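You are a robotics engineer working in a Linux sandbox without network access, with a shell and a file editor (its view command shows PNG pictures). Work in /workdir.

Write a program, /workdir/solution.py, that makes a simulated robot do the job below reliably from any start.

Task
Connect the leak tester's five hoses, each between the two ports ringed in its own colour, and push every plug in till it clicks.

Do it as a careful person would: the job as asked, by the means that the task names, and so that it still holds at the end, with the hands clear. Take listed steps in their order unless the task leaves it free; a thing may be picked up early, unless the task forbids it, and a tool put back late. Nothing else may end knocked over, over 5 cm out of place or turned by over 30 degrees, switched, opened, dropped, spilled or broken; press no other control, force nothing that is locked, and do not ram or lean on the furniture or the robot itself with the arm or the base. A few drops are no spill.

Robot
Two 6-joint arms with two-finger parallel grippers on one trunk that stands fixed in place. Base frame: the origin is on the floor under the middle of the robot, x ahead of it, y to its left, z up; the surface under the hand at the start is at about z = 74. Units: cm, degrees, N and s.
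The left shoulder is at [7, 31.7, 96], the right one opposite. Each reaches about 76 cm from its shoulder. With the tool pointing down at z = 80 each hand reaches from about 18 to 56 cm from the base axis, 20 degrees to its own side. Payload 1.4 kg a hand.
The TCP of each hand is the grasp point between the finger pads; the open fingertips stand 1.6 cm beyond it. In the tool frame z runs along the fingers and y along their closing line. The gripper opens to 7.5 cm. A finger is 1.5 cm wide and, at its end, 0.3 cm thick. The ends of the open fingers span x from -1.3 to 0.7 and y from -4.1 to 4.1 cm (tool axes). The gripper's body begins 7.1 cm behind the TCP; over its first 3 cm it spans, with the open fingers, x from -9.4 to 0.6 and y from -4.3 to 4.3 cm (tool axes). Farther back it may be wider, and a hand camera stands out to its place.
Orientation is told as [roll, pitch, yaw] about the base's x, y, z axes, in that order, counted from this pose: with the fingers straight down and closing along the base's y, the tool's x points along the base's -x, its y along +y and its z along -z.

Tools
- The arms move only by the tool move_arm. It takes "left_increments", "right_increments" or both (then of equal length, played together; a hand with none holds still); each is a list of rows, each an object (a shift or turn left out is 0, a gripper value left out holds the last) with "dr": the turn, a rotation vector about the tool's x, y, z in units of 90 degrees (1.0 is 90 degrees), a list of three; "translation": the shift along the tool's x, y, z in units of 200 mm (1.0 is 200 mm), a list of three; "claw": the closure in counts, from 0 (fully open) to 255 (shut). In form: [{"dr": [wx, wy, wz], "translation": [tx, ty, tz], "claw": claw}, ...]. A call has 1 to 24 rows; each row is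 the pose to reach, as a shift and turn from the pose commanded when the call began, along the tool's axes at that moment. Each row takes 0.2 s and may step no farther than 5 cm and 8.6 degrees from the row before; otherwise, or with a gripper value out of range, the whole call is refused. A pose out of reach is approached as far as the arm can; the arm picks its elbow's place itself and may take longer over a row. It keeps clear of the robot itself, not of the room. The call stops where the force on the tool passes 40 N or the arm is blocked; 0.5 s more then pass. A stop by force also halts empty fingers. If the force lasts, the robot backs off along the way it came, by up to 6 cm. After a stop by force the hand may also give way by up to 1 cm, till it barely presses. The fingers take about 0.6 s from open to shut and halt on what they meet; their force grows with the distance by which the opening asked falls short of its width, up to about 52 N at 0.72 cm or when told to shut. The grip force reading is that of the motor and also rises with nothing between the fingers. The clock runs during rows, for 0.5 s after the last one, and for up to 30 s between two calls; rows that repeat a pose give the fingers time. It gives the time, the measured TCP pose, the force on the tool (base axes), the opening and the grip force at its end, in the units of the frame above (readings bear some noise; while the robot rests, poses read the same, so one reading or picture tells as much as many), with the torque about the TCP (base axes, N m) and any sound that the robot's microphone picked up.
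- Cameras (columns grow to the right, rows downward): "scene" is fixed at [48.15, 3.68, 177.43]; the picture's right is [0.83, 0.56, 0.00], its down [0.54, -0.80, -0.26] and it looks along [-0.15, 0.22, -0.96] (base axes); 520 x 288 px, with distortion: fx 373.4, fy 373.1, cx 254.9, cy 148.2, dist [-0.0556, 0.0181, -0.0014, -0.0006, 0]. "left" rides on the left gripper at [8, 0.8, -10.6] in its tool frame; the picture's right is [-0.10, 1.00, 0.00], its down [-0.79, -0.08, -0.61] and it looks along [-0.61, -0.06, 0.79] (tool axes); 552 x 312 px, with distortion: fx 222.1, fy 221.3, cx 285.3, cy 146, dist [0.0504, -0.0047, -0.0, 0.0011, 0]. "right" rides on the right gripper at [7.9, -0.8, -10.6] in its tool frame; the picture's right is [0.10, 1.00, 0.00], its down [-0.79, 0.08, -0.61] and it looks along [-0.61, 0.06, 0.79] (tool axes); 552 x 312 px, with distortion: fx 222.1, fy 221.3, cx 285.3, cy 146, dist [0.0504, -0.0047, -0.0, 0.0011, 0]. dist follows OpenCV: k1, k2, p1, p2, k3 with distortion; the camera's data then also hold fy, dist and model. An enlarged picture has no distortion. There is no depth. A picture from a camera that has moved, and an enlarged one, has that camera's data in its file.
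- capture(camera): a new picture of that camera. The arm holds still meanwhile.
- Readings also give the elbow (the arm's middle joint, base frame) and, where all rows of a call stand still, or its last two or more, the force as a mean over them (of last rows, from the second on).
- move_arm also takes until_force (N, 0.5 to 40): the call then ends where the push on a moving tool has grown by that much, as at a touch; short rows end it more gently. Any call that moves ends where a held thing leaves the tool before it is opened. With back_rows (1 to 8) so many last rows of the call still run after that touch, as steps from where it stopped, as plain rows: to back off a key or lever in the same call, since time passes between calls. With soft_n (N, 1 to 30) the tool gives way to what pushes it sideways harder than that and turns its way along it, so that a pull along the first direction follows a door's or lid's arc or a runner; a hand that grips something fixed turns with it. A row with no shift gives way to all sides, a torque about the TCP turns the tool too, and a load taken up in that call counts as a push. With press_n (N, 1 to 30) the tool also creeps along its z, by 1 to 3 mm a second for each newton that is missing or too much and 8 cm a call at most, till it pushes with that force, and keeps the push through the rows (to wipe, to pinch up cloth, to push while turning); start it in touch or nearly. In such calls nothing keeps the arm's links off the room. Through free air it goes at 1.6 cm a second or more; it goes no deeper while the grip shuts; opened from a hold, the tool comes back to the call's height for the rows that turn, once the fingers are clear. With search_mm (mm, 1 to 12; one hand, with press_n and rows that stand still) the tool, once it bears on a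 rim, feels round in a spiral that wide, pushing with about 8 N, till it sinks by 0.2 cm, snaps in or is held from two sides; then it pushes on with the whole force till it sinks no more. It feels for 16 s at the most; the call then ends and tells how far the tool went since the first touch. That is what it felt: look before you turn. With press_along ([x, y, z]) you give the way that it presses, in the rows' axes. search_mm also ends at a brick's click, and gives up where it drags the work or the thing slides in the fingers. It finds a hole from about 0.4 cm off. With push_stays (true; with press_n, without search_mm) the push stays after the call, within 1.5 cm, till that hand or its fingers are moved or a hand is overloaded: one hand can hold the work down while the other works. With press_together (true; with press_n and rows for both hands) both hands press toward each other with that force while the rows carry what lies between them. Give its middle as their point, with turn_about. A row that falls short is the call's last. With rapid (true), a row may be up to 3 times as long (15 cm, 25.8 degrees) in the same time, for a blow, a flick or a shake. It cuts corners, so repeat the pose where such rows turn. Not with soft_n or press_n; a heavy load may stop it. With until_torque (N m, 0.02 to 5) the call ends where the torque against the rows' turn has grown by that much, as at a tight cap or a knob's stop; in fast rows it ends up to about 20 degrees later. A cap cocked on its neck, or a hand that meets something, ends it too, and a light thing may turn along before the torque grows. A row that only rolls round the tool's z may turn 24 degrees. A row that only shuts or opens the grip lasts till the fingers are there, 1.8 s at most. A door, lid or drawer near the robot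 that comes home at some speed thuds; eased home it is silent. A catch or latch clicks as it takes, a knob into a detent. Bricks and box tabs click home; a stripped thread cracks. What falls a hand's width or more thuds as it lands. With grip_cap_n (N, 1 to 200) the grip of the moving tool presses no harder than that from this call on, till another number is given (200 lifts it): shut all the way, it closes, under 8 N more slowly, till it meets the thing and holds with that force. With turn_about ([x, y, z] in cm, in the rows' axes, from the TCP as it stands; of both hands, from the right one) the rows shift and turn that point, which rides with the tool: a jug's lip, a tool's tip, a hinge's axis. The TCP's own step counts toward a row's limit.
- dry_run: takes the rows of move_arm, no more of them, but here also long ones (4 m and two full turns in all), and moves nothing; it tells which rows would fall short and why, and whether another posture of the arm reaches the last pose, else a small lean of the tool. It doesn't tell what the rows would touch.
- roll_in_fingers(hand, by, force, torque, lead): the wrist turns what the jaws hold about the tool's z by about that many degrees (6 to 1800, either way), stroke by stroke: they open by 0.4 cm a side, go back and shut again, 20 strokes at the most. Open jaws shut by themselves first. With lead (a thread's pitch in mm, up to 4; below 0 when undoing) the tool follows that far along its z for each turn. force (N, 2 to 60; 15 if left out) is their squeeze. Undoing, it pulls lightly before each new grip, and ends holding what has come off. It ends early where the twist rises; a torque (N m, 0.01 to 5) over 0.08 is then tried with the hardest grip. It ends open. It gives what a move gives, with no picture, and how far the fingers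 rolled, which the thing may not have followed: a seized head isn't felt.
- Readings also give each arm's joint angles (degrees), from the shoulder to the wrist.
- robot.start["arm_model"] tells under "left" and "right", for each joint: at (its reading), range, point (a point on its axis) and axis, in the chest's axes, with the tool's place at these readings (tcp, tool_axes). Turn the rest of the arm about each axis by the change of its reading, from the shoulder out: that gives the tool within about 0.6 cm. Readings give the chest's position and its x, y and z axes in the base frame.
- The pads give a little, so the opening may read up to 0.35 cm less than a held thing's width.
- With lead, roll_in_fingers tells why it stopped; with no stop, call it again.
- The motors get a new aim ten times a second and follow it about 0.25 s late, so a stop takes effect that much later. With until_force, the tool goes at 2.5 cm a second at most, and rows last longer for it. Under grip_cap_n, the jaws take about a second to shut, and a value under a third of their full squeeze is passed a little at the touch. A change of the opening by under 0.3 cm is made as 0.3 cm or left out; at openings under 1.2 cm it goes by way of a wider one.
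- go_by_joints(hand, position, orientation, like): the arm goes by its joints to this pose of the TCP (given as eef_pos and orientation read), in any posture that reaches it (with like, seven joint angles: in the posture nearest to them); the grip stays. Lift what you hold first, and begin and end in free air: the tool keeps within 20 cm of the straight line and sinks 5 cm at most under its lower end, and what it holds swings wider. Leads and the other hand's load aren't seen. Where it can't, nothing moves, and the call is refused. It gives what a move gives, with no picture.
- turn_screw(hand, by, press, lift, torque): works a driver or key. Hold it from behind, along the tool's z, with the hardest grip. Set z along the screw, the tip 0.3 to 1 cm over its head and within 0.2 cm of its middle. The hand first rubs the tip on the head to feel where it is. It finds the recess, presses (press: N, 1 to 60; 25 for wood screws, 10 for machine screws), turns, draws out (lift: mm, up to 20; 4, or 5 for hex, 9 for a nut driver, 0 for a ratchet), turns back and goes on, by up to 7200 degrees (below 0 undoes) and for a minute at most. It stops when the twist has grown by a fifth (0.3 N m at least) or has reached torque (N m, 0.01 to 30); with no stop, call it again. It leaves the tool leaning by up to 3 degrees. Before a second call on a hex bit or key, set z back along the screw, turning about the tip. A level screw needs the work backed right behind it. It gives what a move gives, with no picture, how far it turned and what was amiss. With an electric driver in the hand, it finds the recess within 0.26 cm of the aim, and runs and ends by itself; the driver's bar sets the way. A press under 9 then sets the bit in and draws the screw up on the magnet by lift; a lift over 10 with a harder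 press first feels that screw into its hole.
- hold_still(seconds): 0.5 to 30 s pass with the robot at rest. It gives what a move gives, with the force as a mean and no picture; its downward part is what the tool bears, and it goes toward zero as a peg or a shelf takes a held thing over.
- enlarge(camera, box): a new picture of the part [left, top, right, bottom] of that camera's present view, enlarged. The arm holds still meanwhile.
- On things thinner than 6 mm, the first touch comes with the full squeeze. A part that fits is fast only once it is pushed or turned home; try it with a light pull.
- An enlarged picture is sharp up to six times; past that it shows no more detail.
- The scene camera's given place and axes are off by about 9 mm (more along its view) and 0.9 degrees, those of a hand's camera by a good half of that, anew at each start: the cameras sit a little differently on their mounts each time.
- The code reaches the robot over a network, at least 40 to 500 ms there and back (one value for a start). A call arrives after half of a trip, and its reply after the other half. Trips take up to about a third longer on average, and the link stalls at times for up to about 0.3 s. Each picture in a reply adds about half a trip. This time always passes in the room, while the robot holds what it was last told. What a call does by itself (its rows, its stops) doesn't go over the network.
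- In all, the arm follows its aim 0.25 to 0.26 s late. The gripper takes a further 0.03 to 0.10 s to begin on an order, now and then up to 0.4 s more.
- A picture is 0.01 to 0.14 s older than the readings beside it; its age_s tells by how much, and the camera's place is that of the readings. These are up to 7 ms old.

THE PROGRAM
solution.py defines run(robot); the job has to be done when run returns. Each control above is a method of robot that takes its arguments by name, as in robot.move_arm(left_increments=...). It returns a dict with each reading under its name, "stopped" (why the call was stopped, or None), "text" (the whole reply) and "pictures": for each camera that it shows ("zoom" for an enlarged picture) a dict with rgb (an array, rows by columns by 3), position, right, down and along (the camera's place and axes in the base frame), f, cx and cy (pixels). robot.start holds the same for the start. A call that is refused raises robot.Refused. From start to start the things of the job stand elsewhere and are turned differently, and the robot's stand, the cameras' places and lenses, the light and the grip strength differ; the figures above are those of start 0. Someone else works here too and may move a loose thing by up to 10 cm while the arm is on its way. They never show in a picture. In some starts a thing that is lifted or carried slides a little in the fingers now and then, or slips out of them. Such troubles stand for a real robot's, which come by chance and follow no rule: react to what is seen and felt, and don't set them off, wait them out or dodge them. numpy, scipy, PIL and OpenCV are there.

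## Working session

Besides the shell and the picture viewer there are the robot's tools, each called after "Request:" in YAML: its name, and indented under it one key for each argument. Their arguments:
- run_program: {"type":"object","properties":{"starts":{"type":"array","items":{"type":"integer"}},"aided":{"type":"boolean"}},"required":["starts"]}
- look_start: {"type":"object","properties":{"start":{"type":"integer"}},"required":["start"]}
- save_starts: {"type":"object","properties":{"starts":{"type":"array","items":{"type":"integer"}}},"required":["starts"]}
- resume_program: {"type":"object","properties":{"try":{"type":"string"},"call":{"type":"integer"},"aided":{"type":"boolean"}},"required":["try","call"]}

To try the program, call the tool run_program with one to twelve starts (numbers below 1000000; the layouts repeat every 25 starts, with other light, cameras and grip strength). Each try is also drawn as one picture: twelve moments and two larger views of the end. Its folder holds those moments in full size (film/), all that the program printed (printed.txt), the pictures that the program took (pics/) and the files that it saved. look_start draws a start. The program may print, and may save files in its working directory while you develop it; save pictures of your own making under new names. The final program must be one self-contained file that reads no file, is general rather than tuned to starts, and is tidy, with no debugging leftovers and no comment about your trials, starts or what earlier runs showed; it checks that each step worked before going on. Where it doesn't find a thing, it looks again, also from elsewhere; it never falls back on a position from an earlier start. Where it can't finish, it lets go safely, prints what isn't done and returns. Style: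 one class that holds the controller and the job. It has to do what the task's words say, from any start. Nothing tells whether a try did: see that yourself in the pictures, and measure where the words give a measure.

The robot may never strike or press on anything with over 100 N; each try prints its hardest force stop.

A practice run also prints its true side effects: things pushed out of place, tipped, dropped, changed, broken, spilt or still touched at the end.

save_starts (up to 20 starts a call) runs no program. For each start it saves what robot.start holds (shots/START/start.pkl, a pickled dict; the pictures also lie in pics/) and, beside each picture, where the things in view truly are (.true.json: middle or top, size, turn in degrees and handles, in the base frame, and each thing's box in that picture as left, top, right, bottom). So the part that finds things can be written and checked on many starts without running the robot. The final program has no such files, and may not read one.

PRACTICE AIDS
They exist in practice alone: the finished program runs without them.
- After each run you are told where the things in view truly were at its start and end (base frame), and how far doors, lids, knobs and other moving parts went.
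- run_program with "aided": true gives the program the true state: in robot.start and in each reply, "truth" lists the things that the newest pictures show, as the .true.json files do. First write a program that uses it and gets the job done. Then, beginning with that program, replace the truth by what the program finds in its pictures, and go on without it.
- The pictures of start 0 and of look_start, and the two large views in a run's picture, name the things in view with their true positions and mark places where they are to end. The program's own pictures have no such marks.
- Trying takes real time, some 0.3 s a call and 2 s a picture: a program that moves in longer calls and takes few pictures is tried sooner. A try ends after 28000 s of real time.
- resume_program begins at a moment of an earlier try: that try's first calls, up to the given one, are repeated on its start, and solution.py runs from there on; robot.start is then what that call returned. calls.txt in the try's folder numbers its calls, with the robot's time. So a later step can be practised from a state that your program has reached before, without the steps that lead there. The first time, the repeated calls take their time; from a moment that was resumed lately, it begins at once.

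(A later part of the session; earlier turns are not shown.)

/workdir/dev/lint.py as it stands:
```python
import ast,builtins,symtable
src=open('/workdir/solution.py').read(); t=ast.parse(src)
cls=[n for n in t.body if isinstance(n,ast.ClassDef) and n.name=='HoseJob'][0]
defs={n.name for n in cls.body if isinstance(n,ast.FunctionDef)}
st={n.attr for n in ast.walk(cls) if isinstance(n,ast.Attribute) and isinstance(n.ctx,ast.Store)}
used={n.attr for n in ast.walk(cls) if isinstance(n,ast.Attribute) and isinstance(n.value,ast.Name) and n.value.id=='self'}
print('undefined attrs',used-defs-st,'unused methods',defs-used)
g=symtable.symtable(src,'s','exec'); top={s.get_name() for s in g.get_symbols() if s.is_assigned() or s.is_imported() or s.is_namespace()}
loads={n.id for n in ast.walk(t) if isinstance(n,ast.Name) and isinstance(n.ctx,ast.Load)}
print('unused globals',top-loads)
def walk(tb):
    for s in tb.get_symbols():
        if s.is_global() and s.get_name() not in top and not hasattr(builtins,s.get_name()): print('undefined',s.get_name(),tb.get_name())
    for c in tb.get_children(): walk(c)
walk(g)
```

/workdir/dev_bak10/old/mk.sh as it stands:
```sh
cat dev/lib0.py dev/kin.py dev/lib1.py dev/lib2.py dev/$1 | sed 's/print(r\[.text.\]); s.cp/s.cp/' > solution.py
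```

```bash
cd /workdir; sh dev/mk.sh x5.py; python3 dev/lint.py; wc -l dev/*.py solution.py; cat dev/mk.sh; cat dev/x5.py; cat dev/dbg.py
```

```text
undefined attrs {'keep', 'side_view', 'mark', 'trace', 'seen'} unused methods {'work', '__init__'}
unused globals {'run', 'time'}
   383 dev/core.py
    43 dev/dbg.py
   136 dev/geo.py
   943 dev/job.py
     8 dev/l.py
    15 dev/lint.py
    27 dev/load.py
    15 dev/m.py
    16 dev/p.py
    65 dev/parts.py
   306 dev/plug.py
    36 dev/s.py
   159 dev/see.py
    12 dev/tr.py
     8 dev/v.py
    27 dev/x1.py
    51 dev/x2.py
    18 dev/x3.py
    13 dev/x4.py
     8 dev/x5.py
    24 dev/x6.py
    20 dev/x7.py
    17 dev/x8.py
  2043 solution.py
  4393 total
cd /workdir/dev; cat geo.py parts.py see.py $( [ -f plug.py ] && echo plug.py ) core.py $( [ -f job.py ] && echo job.py ) dbg.py $1 > ../solution.py; python3 -m py_compile ../solution.py
TIME_LIMIT, MOST_MISHAPS = 2200, 16
def run(robot):
    global SIDE
    j = begin(robot)
    SIDE = j.scene['along'][2] > -.75
    try:
        j.work()
    except Exception: say(traceback.format_exc())


import pickle, traceback, os, time
T0e = os.times().elapsed
np.set_printoptions(precision=2, suppress=True, linewidth=200)
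LOG = open('log.txt', 'w')
SIDE = False
def say(*a): print(*a, file=LOG, flush=True)
class Counted:
    def __init__(s, robot, n=0): s.robot, s.n, s.start, s.Refused = robot, n, robot.start, robot.Refused
    def __getattr__(s, name):
        f = getattr(s.robot, name)
        def call(**k):
            s.n += 1
            return f(**k)
        return call
def _trace(self, tag):
    r = self.reply; heard = [l for l in r['text'].split('\n') if not l.startswith(('left_', 'right_', 'chest', 'clock', 'truth', 'stopped', 'stops so'))]
    pad = self.p + self.R @ PAD
    say('  .', self.robot.n, 't', r['clock'], 'w', round(os.times().elapsed - T0e), 'pad', self.tester_local(pad) if self.tester else pad, 'lag', (self.read_pose(r)[0] - self.command[0]).round(1), 'F', r[self.side + '_ft_force'], 'op', self.opening, 'q', self.q.round(0), r['stopped'] or '', *heard)
def _seen(self, r):
    self.truth = r.get('truth', [])
    say('  . pic', self.robot.n)
def _keep(self, tag, view, **more):
    d = dict(tag=tag, rgb=np.uint8(np.clip(view.rgb, 0, 255)), f=view.f, centre=view.centre, origin=view.origin, axes=view.axes, p=self.p, R=self.R, opening=self.opening,
             tester=self.tester, table=self.table, seated=set(self.seated), truth=getattr(self, 'truth', []), n=self.robot.n, **more)
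    pickle.dump(d, open('data.pkl', 'ab'))
def _side(self, P, w=45):
    if not SIDE: return
    c = self.scene; u, v = (lambda l: np.array([c['cx'], c['cy']]) + c['f'] * l[:2] / l[2])(np.array([c['right'], c['down'], c['along']]) @ (P - c['position']))
    u, v = np.clip(u, w, 520 - w), np.clip(v, w * .56, 288 - w * .56)
    self.robot.enlarge(camera='scene', box=[int(u - w), int(v - w * .56), int(u + w), int(v + w * .56)]); say('  . side', self.robot.n)
def _mark(self):
    say('== mark', self.robot.n, sorted(self.seated))
    pickle.dump({k: v for k, v in self.__dict__.items() if k != 'robot'}, open('state_%d.pkl' % self.robot.n, 'wb'))
HoseJob.trace, HoseJob.seen, HoseJob.keep, HoseJob.side_view, HoseJob.mark = _trace, _seen, _keep, _side, _mark
def begin(robot, resume=None):
    j = HoseJob(Counted(robot))
    if resume:
        j.__dict__.update(pickle.load(open('/workdir/runs/%s/state_%d.pkl' % resume, 'rb'))); j.robot.n = resume[1]
    else:
        j.scene = {k: np.array(v) for k, v in robot.start['pictures']['scene'].items() if k in ('cx', 'cy', 'f', 'right', 'down', 'along', 'position')}
    return j
```

```bash
cd /workdir; cat dev/parts.py dev/core.py
```

```text
# ------------------------------------------------------ the things and the hand

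COLOURS = ('red', 'yellow', 'green', 'blue', 'white')
MANIFOLD, BLOCKS = 0, 1

# The tester's frame starts at the middle port of the manifold; x runs towards the blocks.
PITCH = 7.
PORTS = {(row, k): np.array([7.5 * row, PITCH * (k - 2), 1. * row]) for row in (MANIFOLD, BLOCKS) for k in range(5)}
RING_RADIUS = 1.61
PORT_HEIGHT = 4.6
CHAMBER_RADIUS, CHAMBER_AXIS, CAP_FACE, ARCH_TOP = 1.4, -2., 20.1, 14.
# Boxes: x from, x to, y from, y to, top.
TESTER_BOXES = np.array([(-3, 20.6, -21.8, 18.2, -3.4), (-2.2, 2.2, -21.8, 17.5, 0)]
                        + [(5.3, 9.7, y - 2.2, y + 2.2, 1) for y in PITCH * np.arange(-2, 3)]
                        + [(9.7, CAP_FACE, y - 1.4, y + 1.4, -.6) for y in PITCH * np.arange(-2, 3)])
TESTER_MIDDLE = np.array([8.8, -1.8, 0])
SHELF_BOX = np.array([(-30, 16., -43.2, 43.2, 86.)])
SHELF_ROOM, BASE_ROOM, EASY_PLACE, LONGEST_SLIDE, EASY_REACH = 23., 12., 24.5, 4.4, 60.5

# Places on a plug are told by their distance from its tip.
SLEEVE_RADIUS, SLEEVE_FRONT, SLEEVE_REAR, NIPPLE_RADIUS = .7, 1.2, 3.9, .38
SLEEVE_MIDDLE = (SLEEVE_FRONT + SLEEVE_REAR) / 2
# Edges of a held plug: place, radius, angle round from the camera, and whether the edge is a rim.
HELD_EDGES = np.array(
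    [(s, NIPPLE_RADIUS, a, 0) for s in np.linspace(.2, .5, 4) for a in (-90, 90)]
    + [(s, .65, a, 0) for s in np.linspace(1.7, 3.6, 6) for a in (-80, 80)]
    + [(s, .87 - .115 * s, a, 0) for s in np.linspace(4.25, 4.55, 4) for a in (-90, 90)]
    + [(s, radius, a, 1) for s, radius, wide, count in ((.125, NIPPLE_RADIUS, 55, 6), (1.22, .655, 70, 11), (3.9, .65, 65, 11), (4.625, .338, 45, 5))
       for a in np.linspace(-wide, wide, count)])
GRIP_PLACE, GRASP_OPENING, SLEEVE_GRIP, DEEP_GRIP = 2.7, 2.6, (1.05, 1.52), 1.205
FLAT_GIVE = .12
HOSE_RADIUS, PINCH_OPENING = .33, 2.8
UPRIGHT_LEANS = {MANIFOLD: (-5., 45.), BLOCKS: (-12., 37.)}
PAD, FINGERTIPS = np.array([-.3, 0, 1.]), np.array([-.25, 0, 1.35])
SIGHT = unit([-.36, 0, 1])

TIME_LIMIT, MOST_MISHAPS = 3600, 40
NOMINAL_TABLE = 74.
WHITE_OVER_TABLE = np.array([1, 1.05, 1.17])
JOINT_STIFFNESS = np.array([80., 80, 80, 10, 10, 10])
JOINT_FRICTION = np.array([.28, .6, .38, .18, .32, .3])


def claw_for(opening):
    return int(np.clip(255 * (1 - opening / 7.5), 0, 255))


def hand_points(opening):
    """Points on the fingers, the gripper's body and the camera, in tool axes."""
    points = [(x, side * (opening / 2 + thick), 1.6 - back)
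              for back in (0, .7, 1.5, 2.5, 4, 6) for x in (-.9 - .9 * back, -.3 - .4 * back, .4)
              for thick in (0, .3 + .34 * back) for side in (-1, 1)]
    points += [(x, side * (opening / 2 + thick), -5.3) for x in (-9.4, -7.8) for thick in (0, 1.5, 3) for side in (-1, 1)]
    points += product((-9.4, -6, -3, .6), (-4.3, 0, 4.3), (-7.1, -10.1))
    points += product((6.5, 9.5), (-2, 2), (-9, -12))
    return np.array(points)


def tops(boxes, points, margin):
    """Height of the highest box under each point."""
    x, y = points[:, :1], points[:, 1:2]
    over = (x > boxes[:, 0] - margin) & (x < boxes[:, 1] + margin) & (y > boxes[:, 2] - margin) & (y < boxes[:, 3] + margin)
    return np.where(over, boxes[:, 4], -np.inf).max(1)


class HoseJob:
    """Drives one arm, sees through its camera and does the job."""

    def __init__(self, robot):
        self.robot = robot
        self.reply = robot.start
        self.side = None
        self.tester = self.home = self.wall = None
        self.arranged = False
        self.ports = {}
        self.table = NOMINAL_TABLE
        self.gains = np.ones(3, np.float32)
        self.seated = set()
        self.heard = set()
        self.colour, self.held, self.trust, self.off_pad = None, None, 0, 0.
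        self.clutter = []
        self.tried = []
        self.setbacks = self.pivots = self.restarts = 0
        self.expected = None

    # ------------------------------------------------------------- the arm

    def use_arm(self, side):
        self.side = side
        self.arm = make_arm(self.robot.start['arm_model'][side], np.array(self.robot.start['chest position']))
        self.offsets, self.mount = np.zeros(6), np.zeros(6)
        self.sag, self.travel_sense = np.zeros(6), np.zeros(6)
        self.claw = 0
        picture = self.robot.start['pictures'][side]
        self.lens = self.in_tool_axes(picture, self.robot.start)
        self.take_reply(self.reply)
        self.reset_command()

    def read_pose(self, reply):
        angles = reply[self.side + '_orientation']
        return np.array(reply[self.side + '_eef_pos']), Rotation.from_euler('xyz', angles, degrees=True).as_matrix() @ TOOL_DOWN

    def take_reply(self, reply):
        """Keeps a reply's readings: q as read, p and R as they truly are."""
        self.reply = reply
        self.q = inverse(self.arm, *self.read_pose(reply))
        self.p, self.R = forward(self.arm, self.q + self.offsets)[:2]
        self.opening = reply[self.side + '_opening']
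        for sound in re.findall('snap|pop', ' '.join(re.findall('^heard.*', reply.get('text', ''), re.M))):
            self.heard = self.heard - {'snap'} | {sound}

    def reset_command(self):
        """Makes the commanded pose known again: the arm is sent to where it is."""
        self.command = self.read_pose(self.reply)
        self.sag = np.zeros(6)
        try:
            self.take_reply(self.robot.go_by_joints(
                hand=self.side, position=list(self.reply[self.side + '_eef_pos']),
                orientation=list(self.reply[self.side + '_orientation']), like=list(self.reply[self.side + '_joint angles'])))
        except self.robot.Refused as error:  #dbg
            say('reset refused', error)  #dbg
        except self.robot.Refused:
            pass

    def joints_for(self, p, R):
        return inverse(self.arm, p, R) - self.offsets

    def path(self, start, goal):
        """Joint readings at short steps to a goal: on a straight line where the joints allow it."""
        first, last = forward(self.arm, start)[0], forward(self.arm, goal)[0]
        shares = np.linspace(0, 1, int(max(norm(last - first) / 2, np.abs(goal - start).max() / 5)) + 2)[1:]
        by_joints = [start + (goal - start) * share for share in shares]
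        straight = [inverse(self.arm, first + (last - first) * share, forward(self.arm, q)[1]) for share, q in zip(shares, by_joints)]
        least = min(joint_margin(self.arm, start), joint_margin(self.arm, goal), 3) - .5
        return straight if all(joint_margin(self.arm, q) > least for q in straight) else by_joints

    def drive(self, *goals, step=4., **options):
        """Commands joint readings one after the other and eases to a halt; a stop is an error."""
        path = [inverse(self.arm, *self.command)]
        for goal in goals:
            path += self.path(path[-1], within_limits(self.arm, goal))
        poses = [forward(self.arm, q)[:2] for q in path]
        spans = [max(norm(b[0] - a[0]) / step, norm(to_vector(a[1].T @ b[1])) / min(7.5, 2 + 2 * step), np.abs(q - before).max() / 8, 1e-6)
                 for a, b, before, q in zip(poses, poses[1:], path, path[1:])]
        along = np.r_[0, np.cumsum(spans)]
        to_go = np.cumsum(np.r_[0, .2, .45, .7, np.ones(int(along[-1]))])
        stations = along[-1] - to_go[to_go < along[-1]][::-1]
        poses = [forward(self.arm, q)[:2] for q in np.transpose([np.interp(stations, along, joint) for joint in np.transpose(path)])]
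        while poses:
            batch, poses = poses[:24], poses[24:]
            rows, self.command = self.rows_to(batch), batch[-1]
            if not self.move(rows, **options):
                return

    def rows_to(self, poses):
        p, R = self.command
        return [dict(dr=list(to_vector(R.T @ b) / 90), translation=list(R.T @ (a - p) / 20), claw=self.claw) for a, b in poses]

    def fell_short(self, reply):
        return any(line.startswith(f'{self.side} hand ') and 'short' in line for line in reply['text'].splitlines())

    def can_press(self, p, R, force):
        """Whether the robot lets the hand come down to a pose and press on with a force."""
        goal, above = self.joints_for(p, R), self.joints_for(p + 10 * UP, R)
        stops = [(self.q + above) / 2, above, goal, goal + self.give_way(goal, -force * UP, p)]
        rows = self.rows_to([forward(self.arm, q)[:2] for q in stops])
        return not self.fell_short(self.robot.dry_run(**{self.side + '_increments': rows}))

    def move(self, rows, **options):
        """Plays rows; tells whether the arm could follow all of them."""
        self.take_reply(self.robot.move_arm(**{self.side + '_increments': rows}, **options))
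        self.trace('move')  #dbg
        reason, short = self.reply['stopped'], self.fell_short(self.reply)
        if reason or short:
            self.reset_command()
        if reason:
            raise RuntimeError(f'the arm stopped: {reason}')
        return not short

    def pause(self, seconds=.5):
        self.take_reply(self.robot.hold_still(seconds=seconds))

    def give_way(self, q, force, point):
        """How far the soft joints give when the tool presses with a force at a point."""
        _, _, axes, points = forward(self.arm, q + self.offsets)
        return np.degrees(np.cross(axes, (point - points) / 100) @ force / JOINT_STIFFNESS)

    def go(self, p, R, via=(), step=4., push=None, **options):
        """One move to a true pose, with the joints' friction, sag and give allowed for.

        push is a force to press with and its point.
        """
        if norm(p - self.p) > 6:
            self.sag = np.zeros(6)
        goal = self.joints_for(p, R)
        stops = [self.joints_for(*pose) for pose in via]
        error = goal - (stops[-1] if stops else self.q)
        self.travel_sense = np.where(np.abs(error) > .12, np.sign(error), .8 * self.travel_sense)
        lead = self.sag + (0 if push is None else self.give_way(goal, *push))
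        self.drive(*[q + lead for q in stops], goal + lead + self.travel_sense * JOINT_FRICTION, step=step, **options)
        say('  . err', self.robot.n, push is not None, *np.r_[goal - self.q, self.travel_sense, self.sag, self.q].round(2))  #dbg
        return goal - self.q

    def settle(self, p, R, tolerance=.15, tries=5, point=PAD, via=(), step=4.):
        """Moves through free air until a point of the tool is where it should be; gives up if it is held back."""
        def miss():
            return self.p + self.R @ point - p - R @ point

        before = np.zeros(3)
        for _ in range(tries):
            error = self.go(p, R, via, step)
            via = ()
            if norm(miss()) > 1.5:
                self.pause()
                error = self.joints_for(p, R) - self.q
            if norm(miss()) < tolerance:
                return True
            if norm(miss()) > 2.5:
                self.reset_command()
            elif norm(miss()) > .4 and norm(miss() - before) < .15 * norm(before):
                say('held back', miss())  #dbg
                break
            else:
                self.sag = self.sag + .55 * error * min(.8 / norm(miss()), 1) * (np.abs(error) > .12)
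            before = miss()
        if norm(miss()) > .5:
            self.sag = np.zeros(6)
        return False

    def set_grip(self, opening, force=200):
        self.claw = claw_for(opening)
        self.move([dict(claw=self.claw)], grip_cap_n=force)

    # ------------------------------------------------------------ the room

    def on_tester(self, local):
        origin, yaw = self.tester
        return origin + np.asarray(local, float) @ turn(UP, yaw).T

    def tester_local(self, points):
        origin, yaw = self.tester
        return (points - origin) @ turn(UP, yaw)

    def port(self, key):
        return self.on_tester(PORTS[key])

    def open_ports(self, colour):
        return [self.ports[row, colour] for row in (BLOCKS, MANIFOLD) if self.ports[row, colour] not in self.seated]

    def unfinished(self):
        return [colour for colour in COLOURS if self.open_ports(colour)]

    def begun(self):
        """Colours of the hoses that have one end seated."""
        return [colour for colour in COLOURS if self.seated and len(self.open_ports(colour)) == 1]

    def own_side(self):
        """The side of the tester that the arm stands on: 1 or -1."""
        return np.sign(self.arm.points[0][1])

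    def lane(self, colour):
        return PORTS[self.ports[BLOCKS, colour]][1]

    def hose_side(self, colour):
        """The side of a hose's manifold port that its block stands on: 1 or -1."""
        lane = PORTS[self.ports[MANIFOLD, colour]][1]
        return np.sign(self.lane(colour) - lane) or (1 if lane < 0 else -1)

    def clearance(self, points, margin=.3, hoses=False):
        """Height of each point over the table, the wall, the shelf, the tester, its seated plugs and, if asked, their arches."""
        floor = np.maximum(self.table, tops(SHELF_BOX, points, 1.5))
        if self.tester:
            boxes = [(x - .7, x + .7, y - .7, y + .7, z + 4) for x, y, z in (PORTS[key] for key in self.seated)]
            if hoses and self.seated:
                lanes = [PORTS[key][1] for key in self.seated]
                boxes.append((-1, 8.5, min(lanes), max(lanes), ARCH_TOP))
                boxes += [(7.5, 26, self.lane(colour) - 2, self.lane(colour) + 2, ARCH_TOP) for colour in self.begun()]
            floor = np.maximum(floor, self.tester[0][2] + tops(np.array(list(TESTER_BOXES) + boxes), self.tester_local(points), margin))
        if self.wall:
            floor[(points - self.wall[0]) @ self.wall[1] > -.8] = np.inf
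        return points[:, 2] - floor

    def reachable(self, p, R, margin=3.):
        """Whether the joints allow a pose, with the camera clear of the arm's own base."""
        return joint_margin(self.arm, self.joints_for(p, R)) > margin and self.radius(p + R @ self.lens.origin) > BASE_ROOM

    def radius(self, p):
        """Distance from the arm's base to a point, seen from above."""
        return norm((p - self.arm.points[0])[:2])

    def outward(self, p):
        """Heading from the arm's base to a point."""
        return bearing(p - self.arm.points[0])

    def raised(self, p, R, height):
        """The nearest pose within reach that has the pads at a height or above."""
        pad = p + R @ PAD
        away = level(self.outward(pad))
        for drop, back, lean in sorted(product((0, 3, 6, 10), (0, 3, 6, 10, 15), (0, 10, 20, 30)), key=lambda c: c[0] * 3 + c[1] + c[2] / 4):
            axes = turn(cross(away, UP), lean) @ R
            place = pad + UP * max(height - drop - pad[2], 0) - away * back - axes @ PAD
            if self.reachable(place, axes):
                return place, axes
        return p, R

    def travel(self, p, R, height=None, step=4., tolerance=2.5):
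        """Goes up, across and down to a pose; over standing hoses it goes higher."""
        if height is None:
            height = self.table + 11
            if self.begun() or (self.seated and min(self.tester_local(np.array([self.p, p]))[:, 0]) < 18):
                height = self.table + 23
        via = [self.raised(self.p, self.R, height), self.raised(p, R, height)]
        return self.settle(p, R, tolerance, 4, via=via, step=step)

    # ---------------------------------------------------------- the camera

    def in_tool_axes(self, picture, reply):
        p, R = self.read_pose(reply)
        return SimpleNamespace(rgb=picture['rgb'].astype(np.float32), f=picture['f'], centre=np.array([picture['cx'], picture['cy']]),
                               origin=R.T @ (picture['position'] - p),
                               axes=R.T @ orthonormal([picture['right'], picture['down'], picture['along']]))

    def placed(self, shot, p, R, mount=None):
        """The view of a picture that was taken with the tool at a true pose."""
        mount = self.mount if mount is None else mount
        return SimpleNamespace(rgb=shot.rgb, f=shot.f, centre=shot.centre, shot=shot,
                               origin=p + R @ (shot.origin + mount[:3]), axes=R @ from_vector(mount[3:]) @ shot.axes)

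    def look(self, target=None, width=None):
        """A picture without distortion, taken at rest: all of the view, or so many cm of it around a point."""
        size = np.array(self.lens.rgb.shape[1::-1])
        half, middle = size / 2, size / 2
        if target is not None:
            view = self.placed(self.lens, self.p, self.R)
            depth = (target - view.origin) @ view.axes[:, 2]
            half = half * np.clip(view.f * width / depth / size[0], 1 / 6, 1)
            middle = np.clip(project(view, target), half, size - half)
        box = [int(round(v)) for v in np.r_[middle - half, middle + half]]
        for _ in range(4):
            picture = self.robot.enlarge(camera=self.side, box=box)
            self.seen(picture)  #dbg
            shot = self.in_tool_axes(picture['pictures']['zoom'], self.reply)
            if norm(shot.origin - self.lens.origin) < .4 and norm(to_vector(shot.axes @ self.lens.axes.T)) < .3:
                break
            say('  . drift', shot.origin - self.lens.origin, to_vector(shot.axes @ self.lens.axes.T))  #dbg
            self.pause()
        shot.origin, shot.axes, shot.rgb = self.lens.origin, self.lens.axes, shot.rgb * self.gains
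        return self.placed(shot, self.p, self.R)

    def balance(self, view):
        """Sets the white balance by a view that shows mostly the table."""
        white = np.median(view.rgb.reshape(-1, 3), 0) / self.gains * WHITE_OVER_TABLE
        gains = np.float32(white.min() / white)
        view.rgb, self.gains = view.rgb * gains / self.gains, gains

    def viewpoint(self, target, wishes, room=3.):
        """The first wished pose (heading, tilt, roll, distance) that can show a point above the fingers."""
        for heading, tilt, roll, distance in wishes:
            R = attitude(heading, tilt, roll)
            p = target - R @ (self.lens.origin + distance * SIGHT)
            points = p + hand_points(self.opening) @ R.T
            if self.reachable(p, R) and self.clearance(points, 2, True).min() > room:
                return p, R
        return None

    # ---------------------------------------------------------- the tester

    def rest_pose(self, swung=50):
        """High up, to the arm's own side."""
        heading = swung * np.sign(self.arm.points[0][1])
        R = attitude(heading + 180, -10)
        return np.r_[self.arm.points[0][:2] + 24 * level(heading)[:2], self.table + 30], R

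    def search_tester(self, swung):
        """Looks for the tester with this arm's camera, and turns towards any rings on its side."""
        base = self.arm.points[0]
        heading = swung * np.sign(base[1])
        pose = np.r_[base[:2] + 20 * level(heading)[:2], self.table + 23], attitude(heading + 180, 10)
        for shift, tilts in ((0, (10, 20, 30)), (-3, (20, 30, 10)), (2, (0, 10, 20)), (0, ())):
            self.travel(*pose)
            rings = [ring for ring in find_rings(self.look()) if abs(ring[1][2] - self.table - PORT_HEIGHT) < 5]
            found = fit_tester(rings)
            say('search', self.side, swung, len(rings), found and found[:2])  #dbg
            if found:
                self.tester, self.ports = found[:2], found[2]
                return True
            if len(rings) < 2 or np.mean([place[1] for _, place in rings]) / base[1] < .3:
                break
            middle = np.mean([place for _, place in rings], 0) + [shift, 0, 0]
            pose = self.viewpoint(middle, [(180, t, 0, d) for d in (29, 26, 23, 20) for t in tilts], 9) or pose
        return False

    def find_tester(self):
        """Picks the arm that has the tester in front of it and parks the other."""
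        for side in ('left', 'right'):
            self.use_arm(side)
            self.travel(*self.rest_pose(), height=self.table + 28)
        for swung, side in product((0, -25, 25), ('left', 'right')):
            self.use_arm(side)
            if self.search_tester(swung):
                return
            self.travel(*self.rest_pose(), height=self.table + 28)
        raise RuntimeError('the tester was not found')

    def match_rings(self, rings, within):
        """Pairs seen rings with ports, by colour and by the shift that suits most of them."""
        pairs = [(self.ports[row, colour], place) for colour, place in rings for row in (MANIFOLD, BLOCKS)
                 if (row, colour) in self.ports and abs(place[2] - self.tester[0][2]) < 4]
        shifts = [(place - self.on_tester(PORTS[key]))[:2] for key, place in pairs]
        groups = [[pair for pair, other in zip(pairs, shifts) if norm(other - shift) < 2.5] for shift in shifts if norm(shift) < within]
        return max(groups, key=len, default=[])

    def calibrate(self):
        """Finds the joints' offsets, the camera's true seat and the tester's pose from views of the rings."""
        sightings = []
        wishes = [(180, 15, 0), (180, 35, 0), (150, 20, 22), (110, 20, 0), (110, 0, -20), (150, 5, -20), (180, 0, 0),
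                  (210, 5, 20), (250, 0, 20), (250, 20, 0), (210, 20, -22)]
        for heading, tilt, roll in wishes:
            pose = self.viewpoint(self.on_tester([3.75, 0, 0]), [(heading, tilt + more, roll, d) for more in (0, 10, -10) for d in (25, 21)])
            if pose:
                self.settle(*pose, 2.5, 1, via=[self.raised(*pose, self.table + 14)])
                view = self.look()
                pairs = self.match_rings(find_rings(view), 6)
                say('calib', heading, tilt, roll, len(pairs))  #dbg
                if len(pairs) >= 3:
                    sightings.append((self.q, view.shot, [PORTS[key] for key, _ in pairs], project(view, np.array([p for _, p in pairs]))))
        if len(sightings) < 4:
            raise RuntimeError('too few views of the rings to calibrate the arm')
        origin = np.r_[self.tester[0][:2], self.table + PORT_HEIGHT]
        spread = np.array([.01, .6, .6, 2, 2, 2] + [.45, .25, .8] + [.5] * 3 + [9, 9, .3, 9])

        def misses(x):
            values, found = x * spread, [x]
            for q, shot, ports, pixels in sightings:
                view = self.placed(shot, *forward(self.arm, q + values[:6])[:2], values[6:12])
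                places = origin + values[12:15] + np.array(ports) @ turn(UP, self.tester[1] + values[15]).T
                found.append((project(view, places) - pixels).ravel() / (.008 * shot.f))
            return np.concatenate(found)

        fit = least_squares(misses, np.zeros(16), loss='soft_l1', f_scale=2)
        values = fit.x * spread
        self.offsets, self.mount = values[:6], values[6:12]
        self.tester = origin + values[12:15], self.tester[1] + values[15]
        self.table = self.tester[0][2] - PORT_HEIGHT
        self.p, self.R = forward(self.arm, self.q + self.offsets)[:2]
        say('calibrated', values[:12], self.tester, 'rms', np.std(fit.fun[16:]))  #dbg
```

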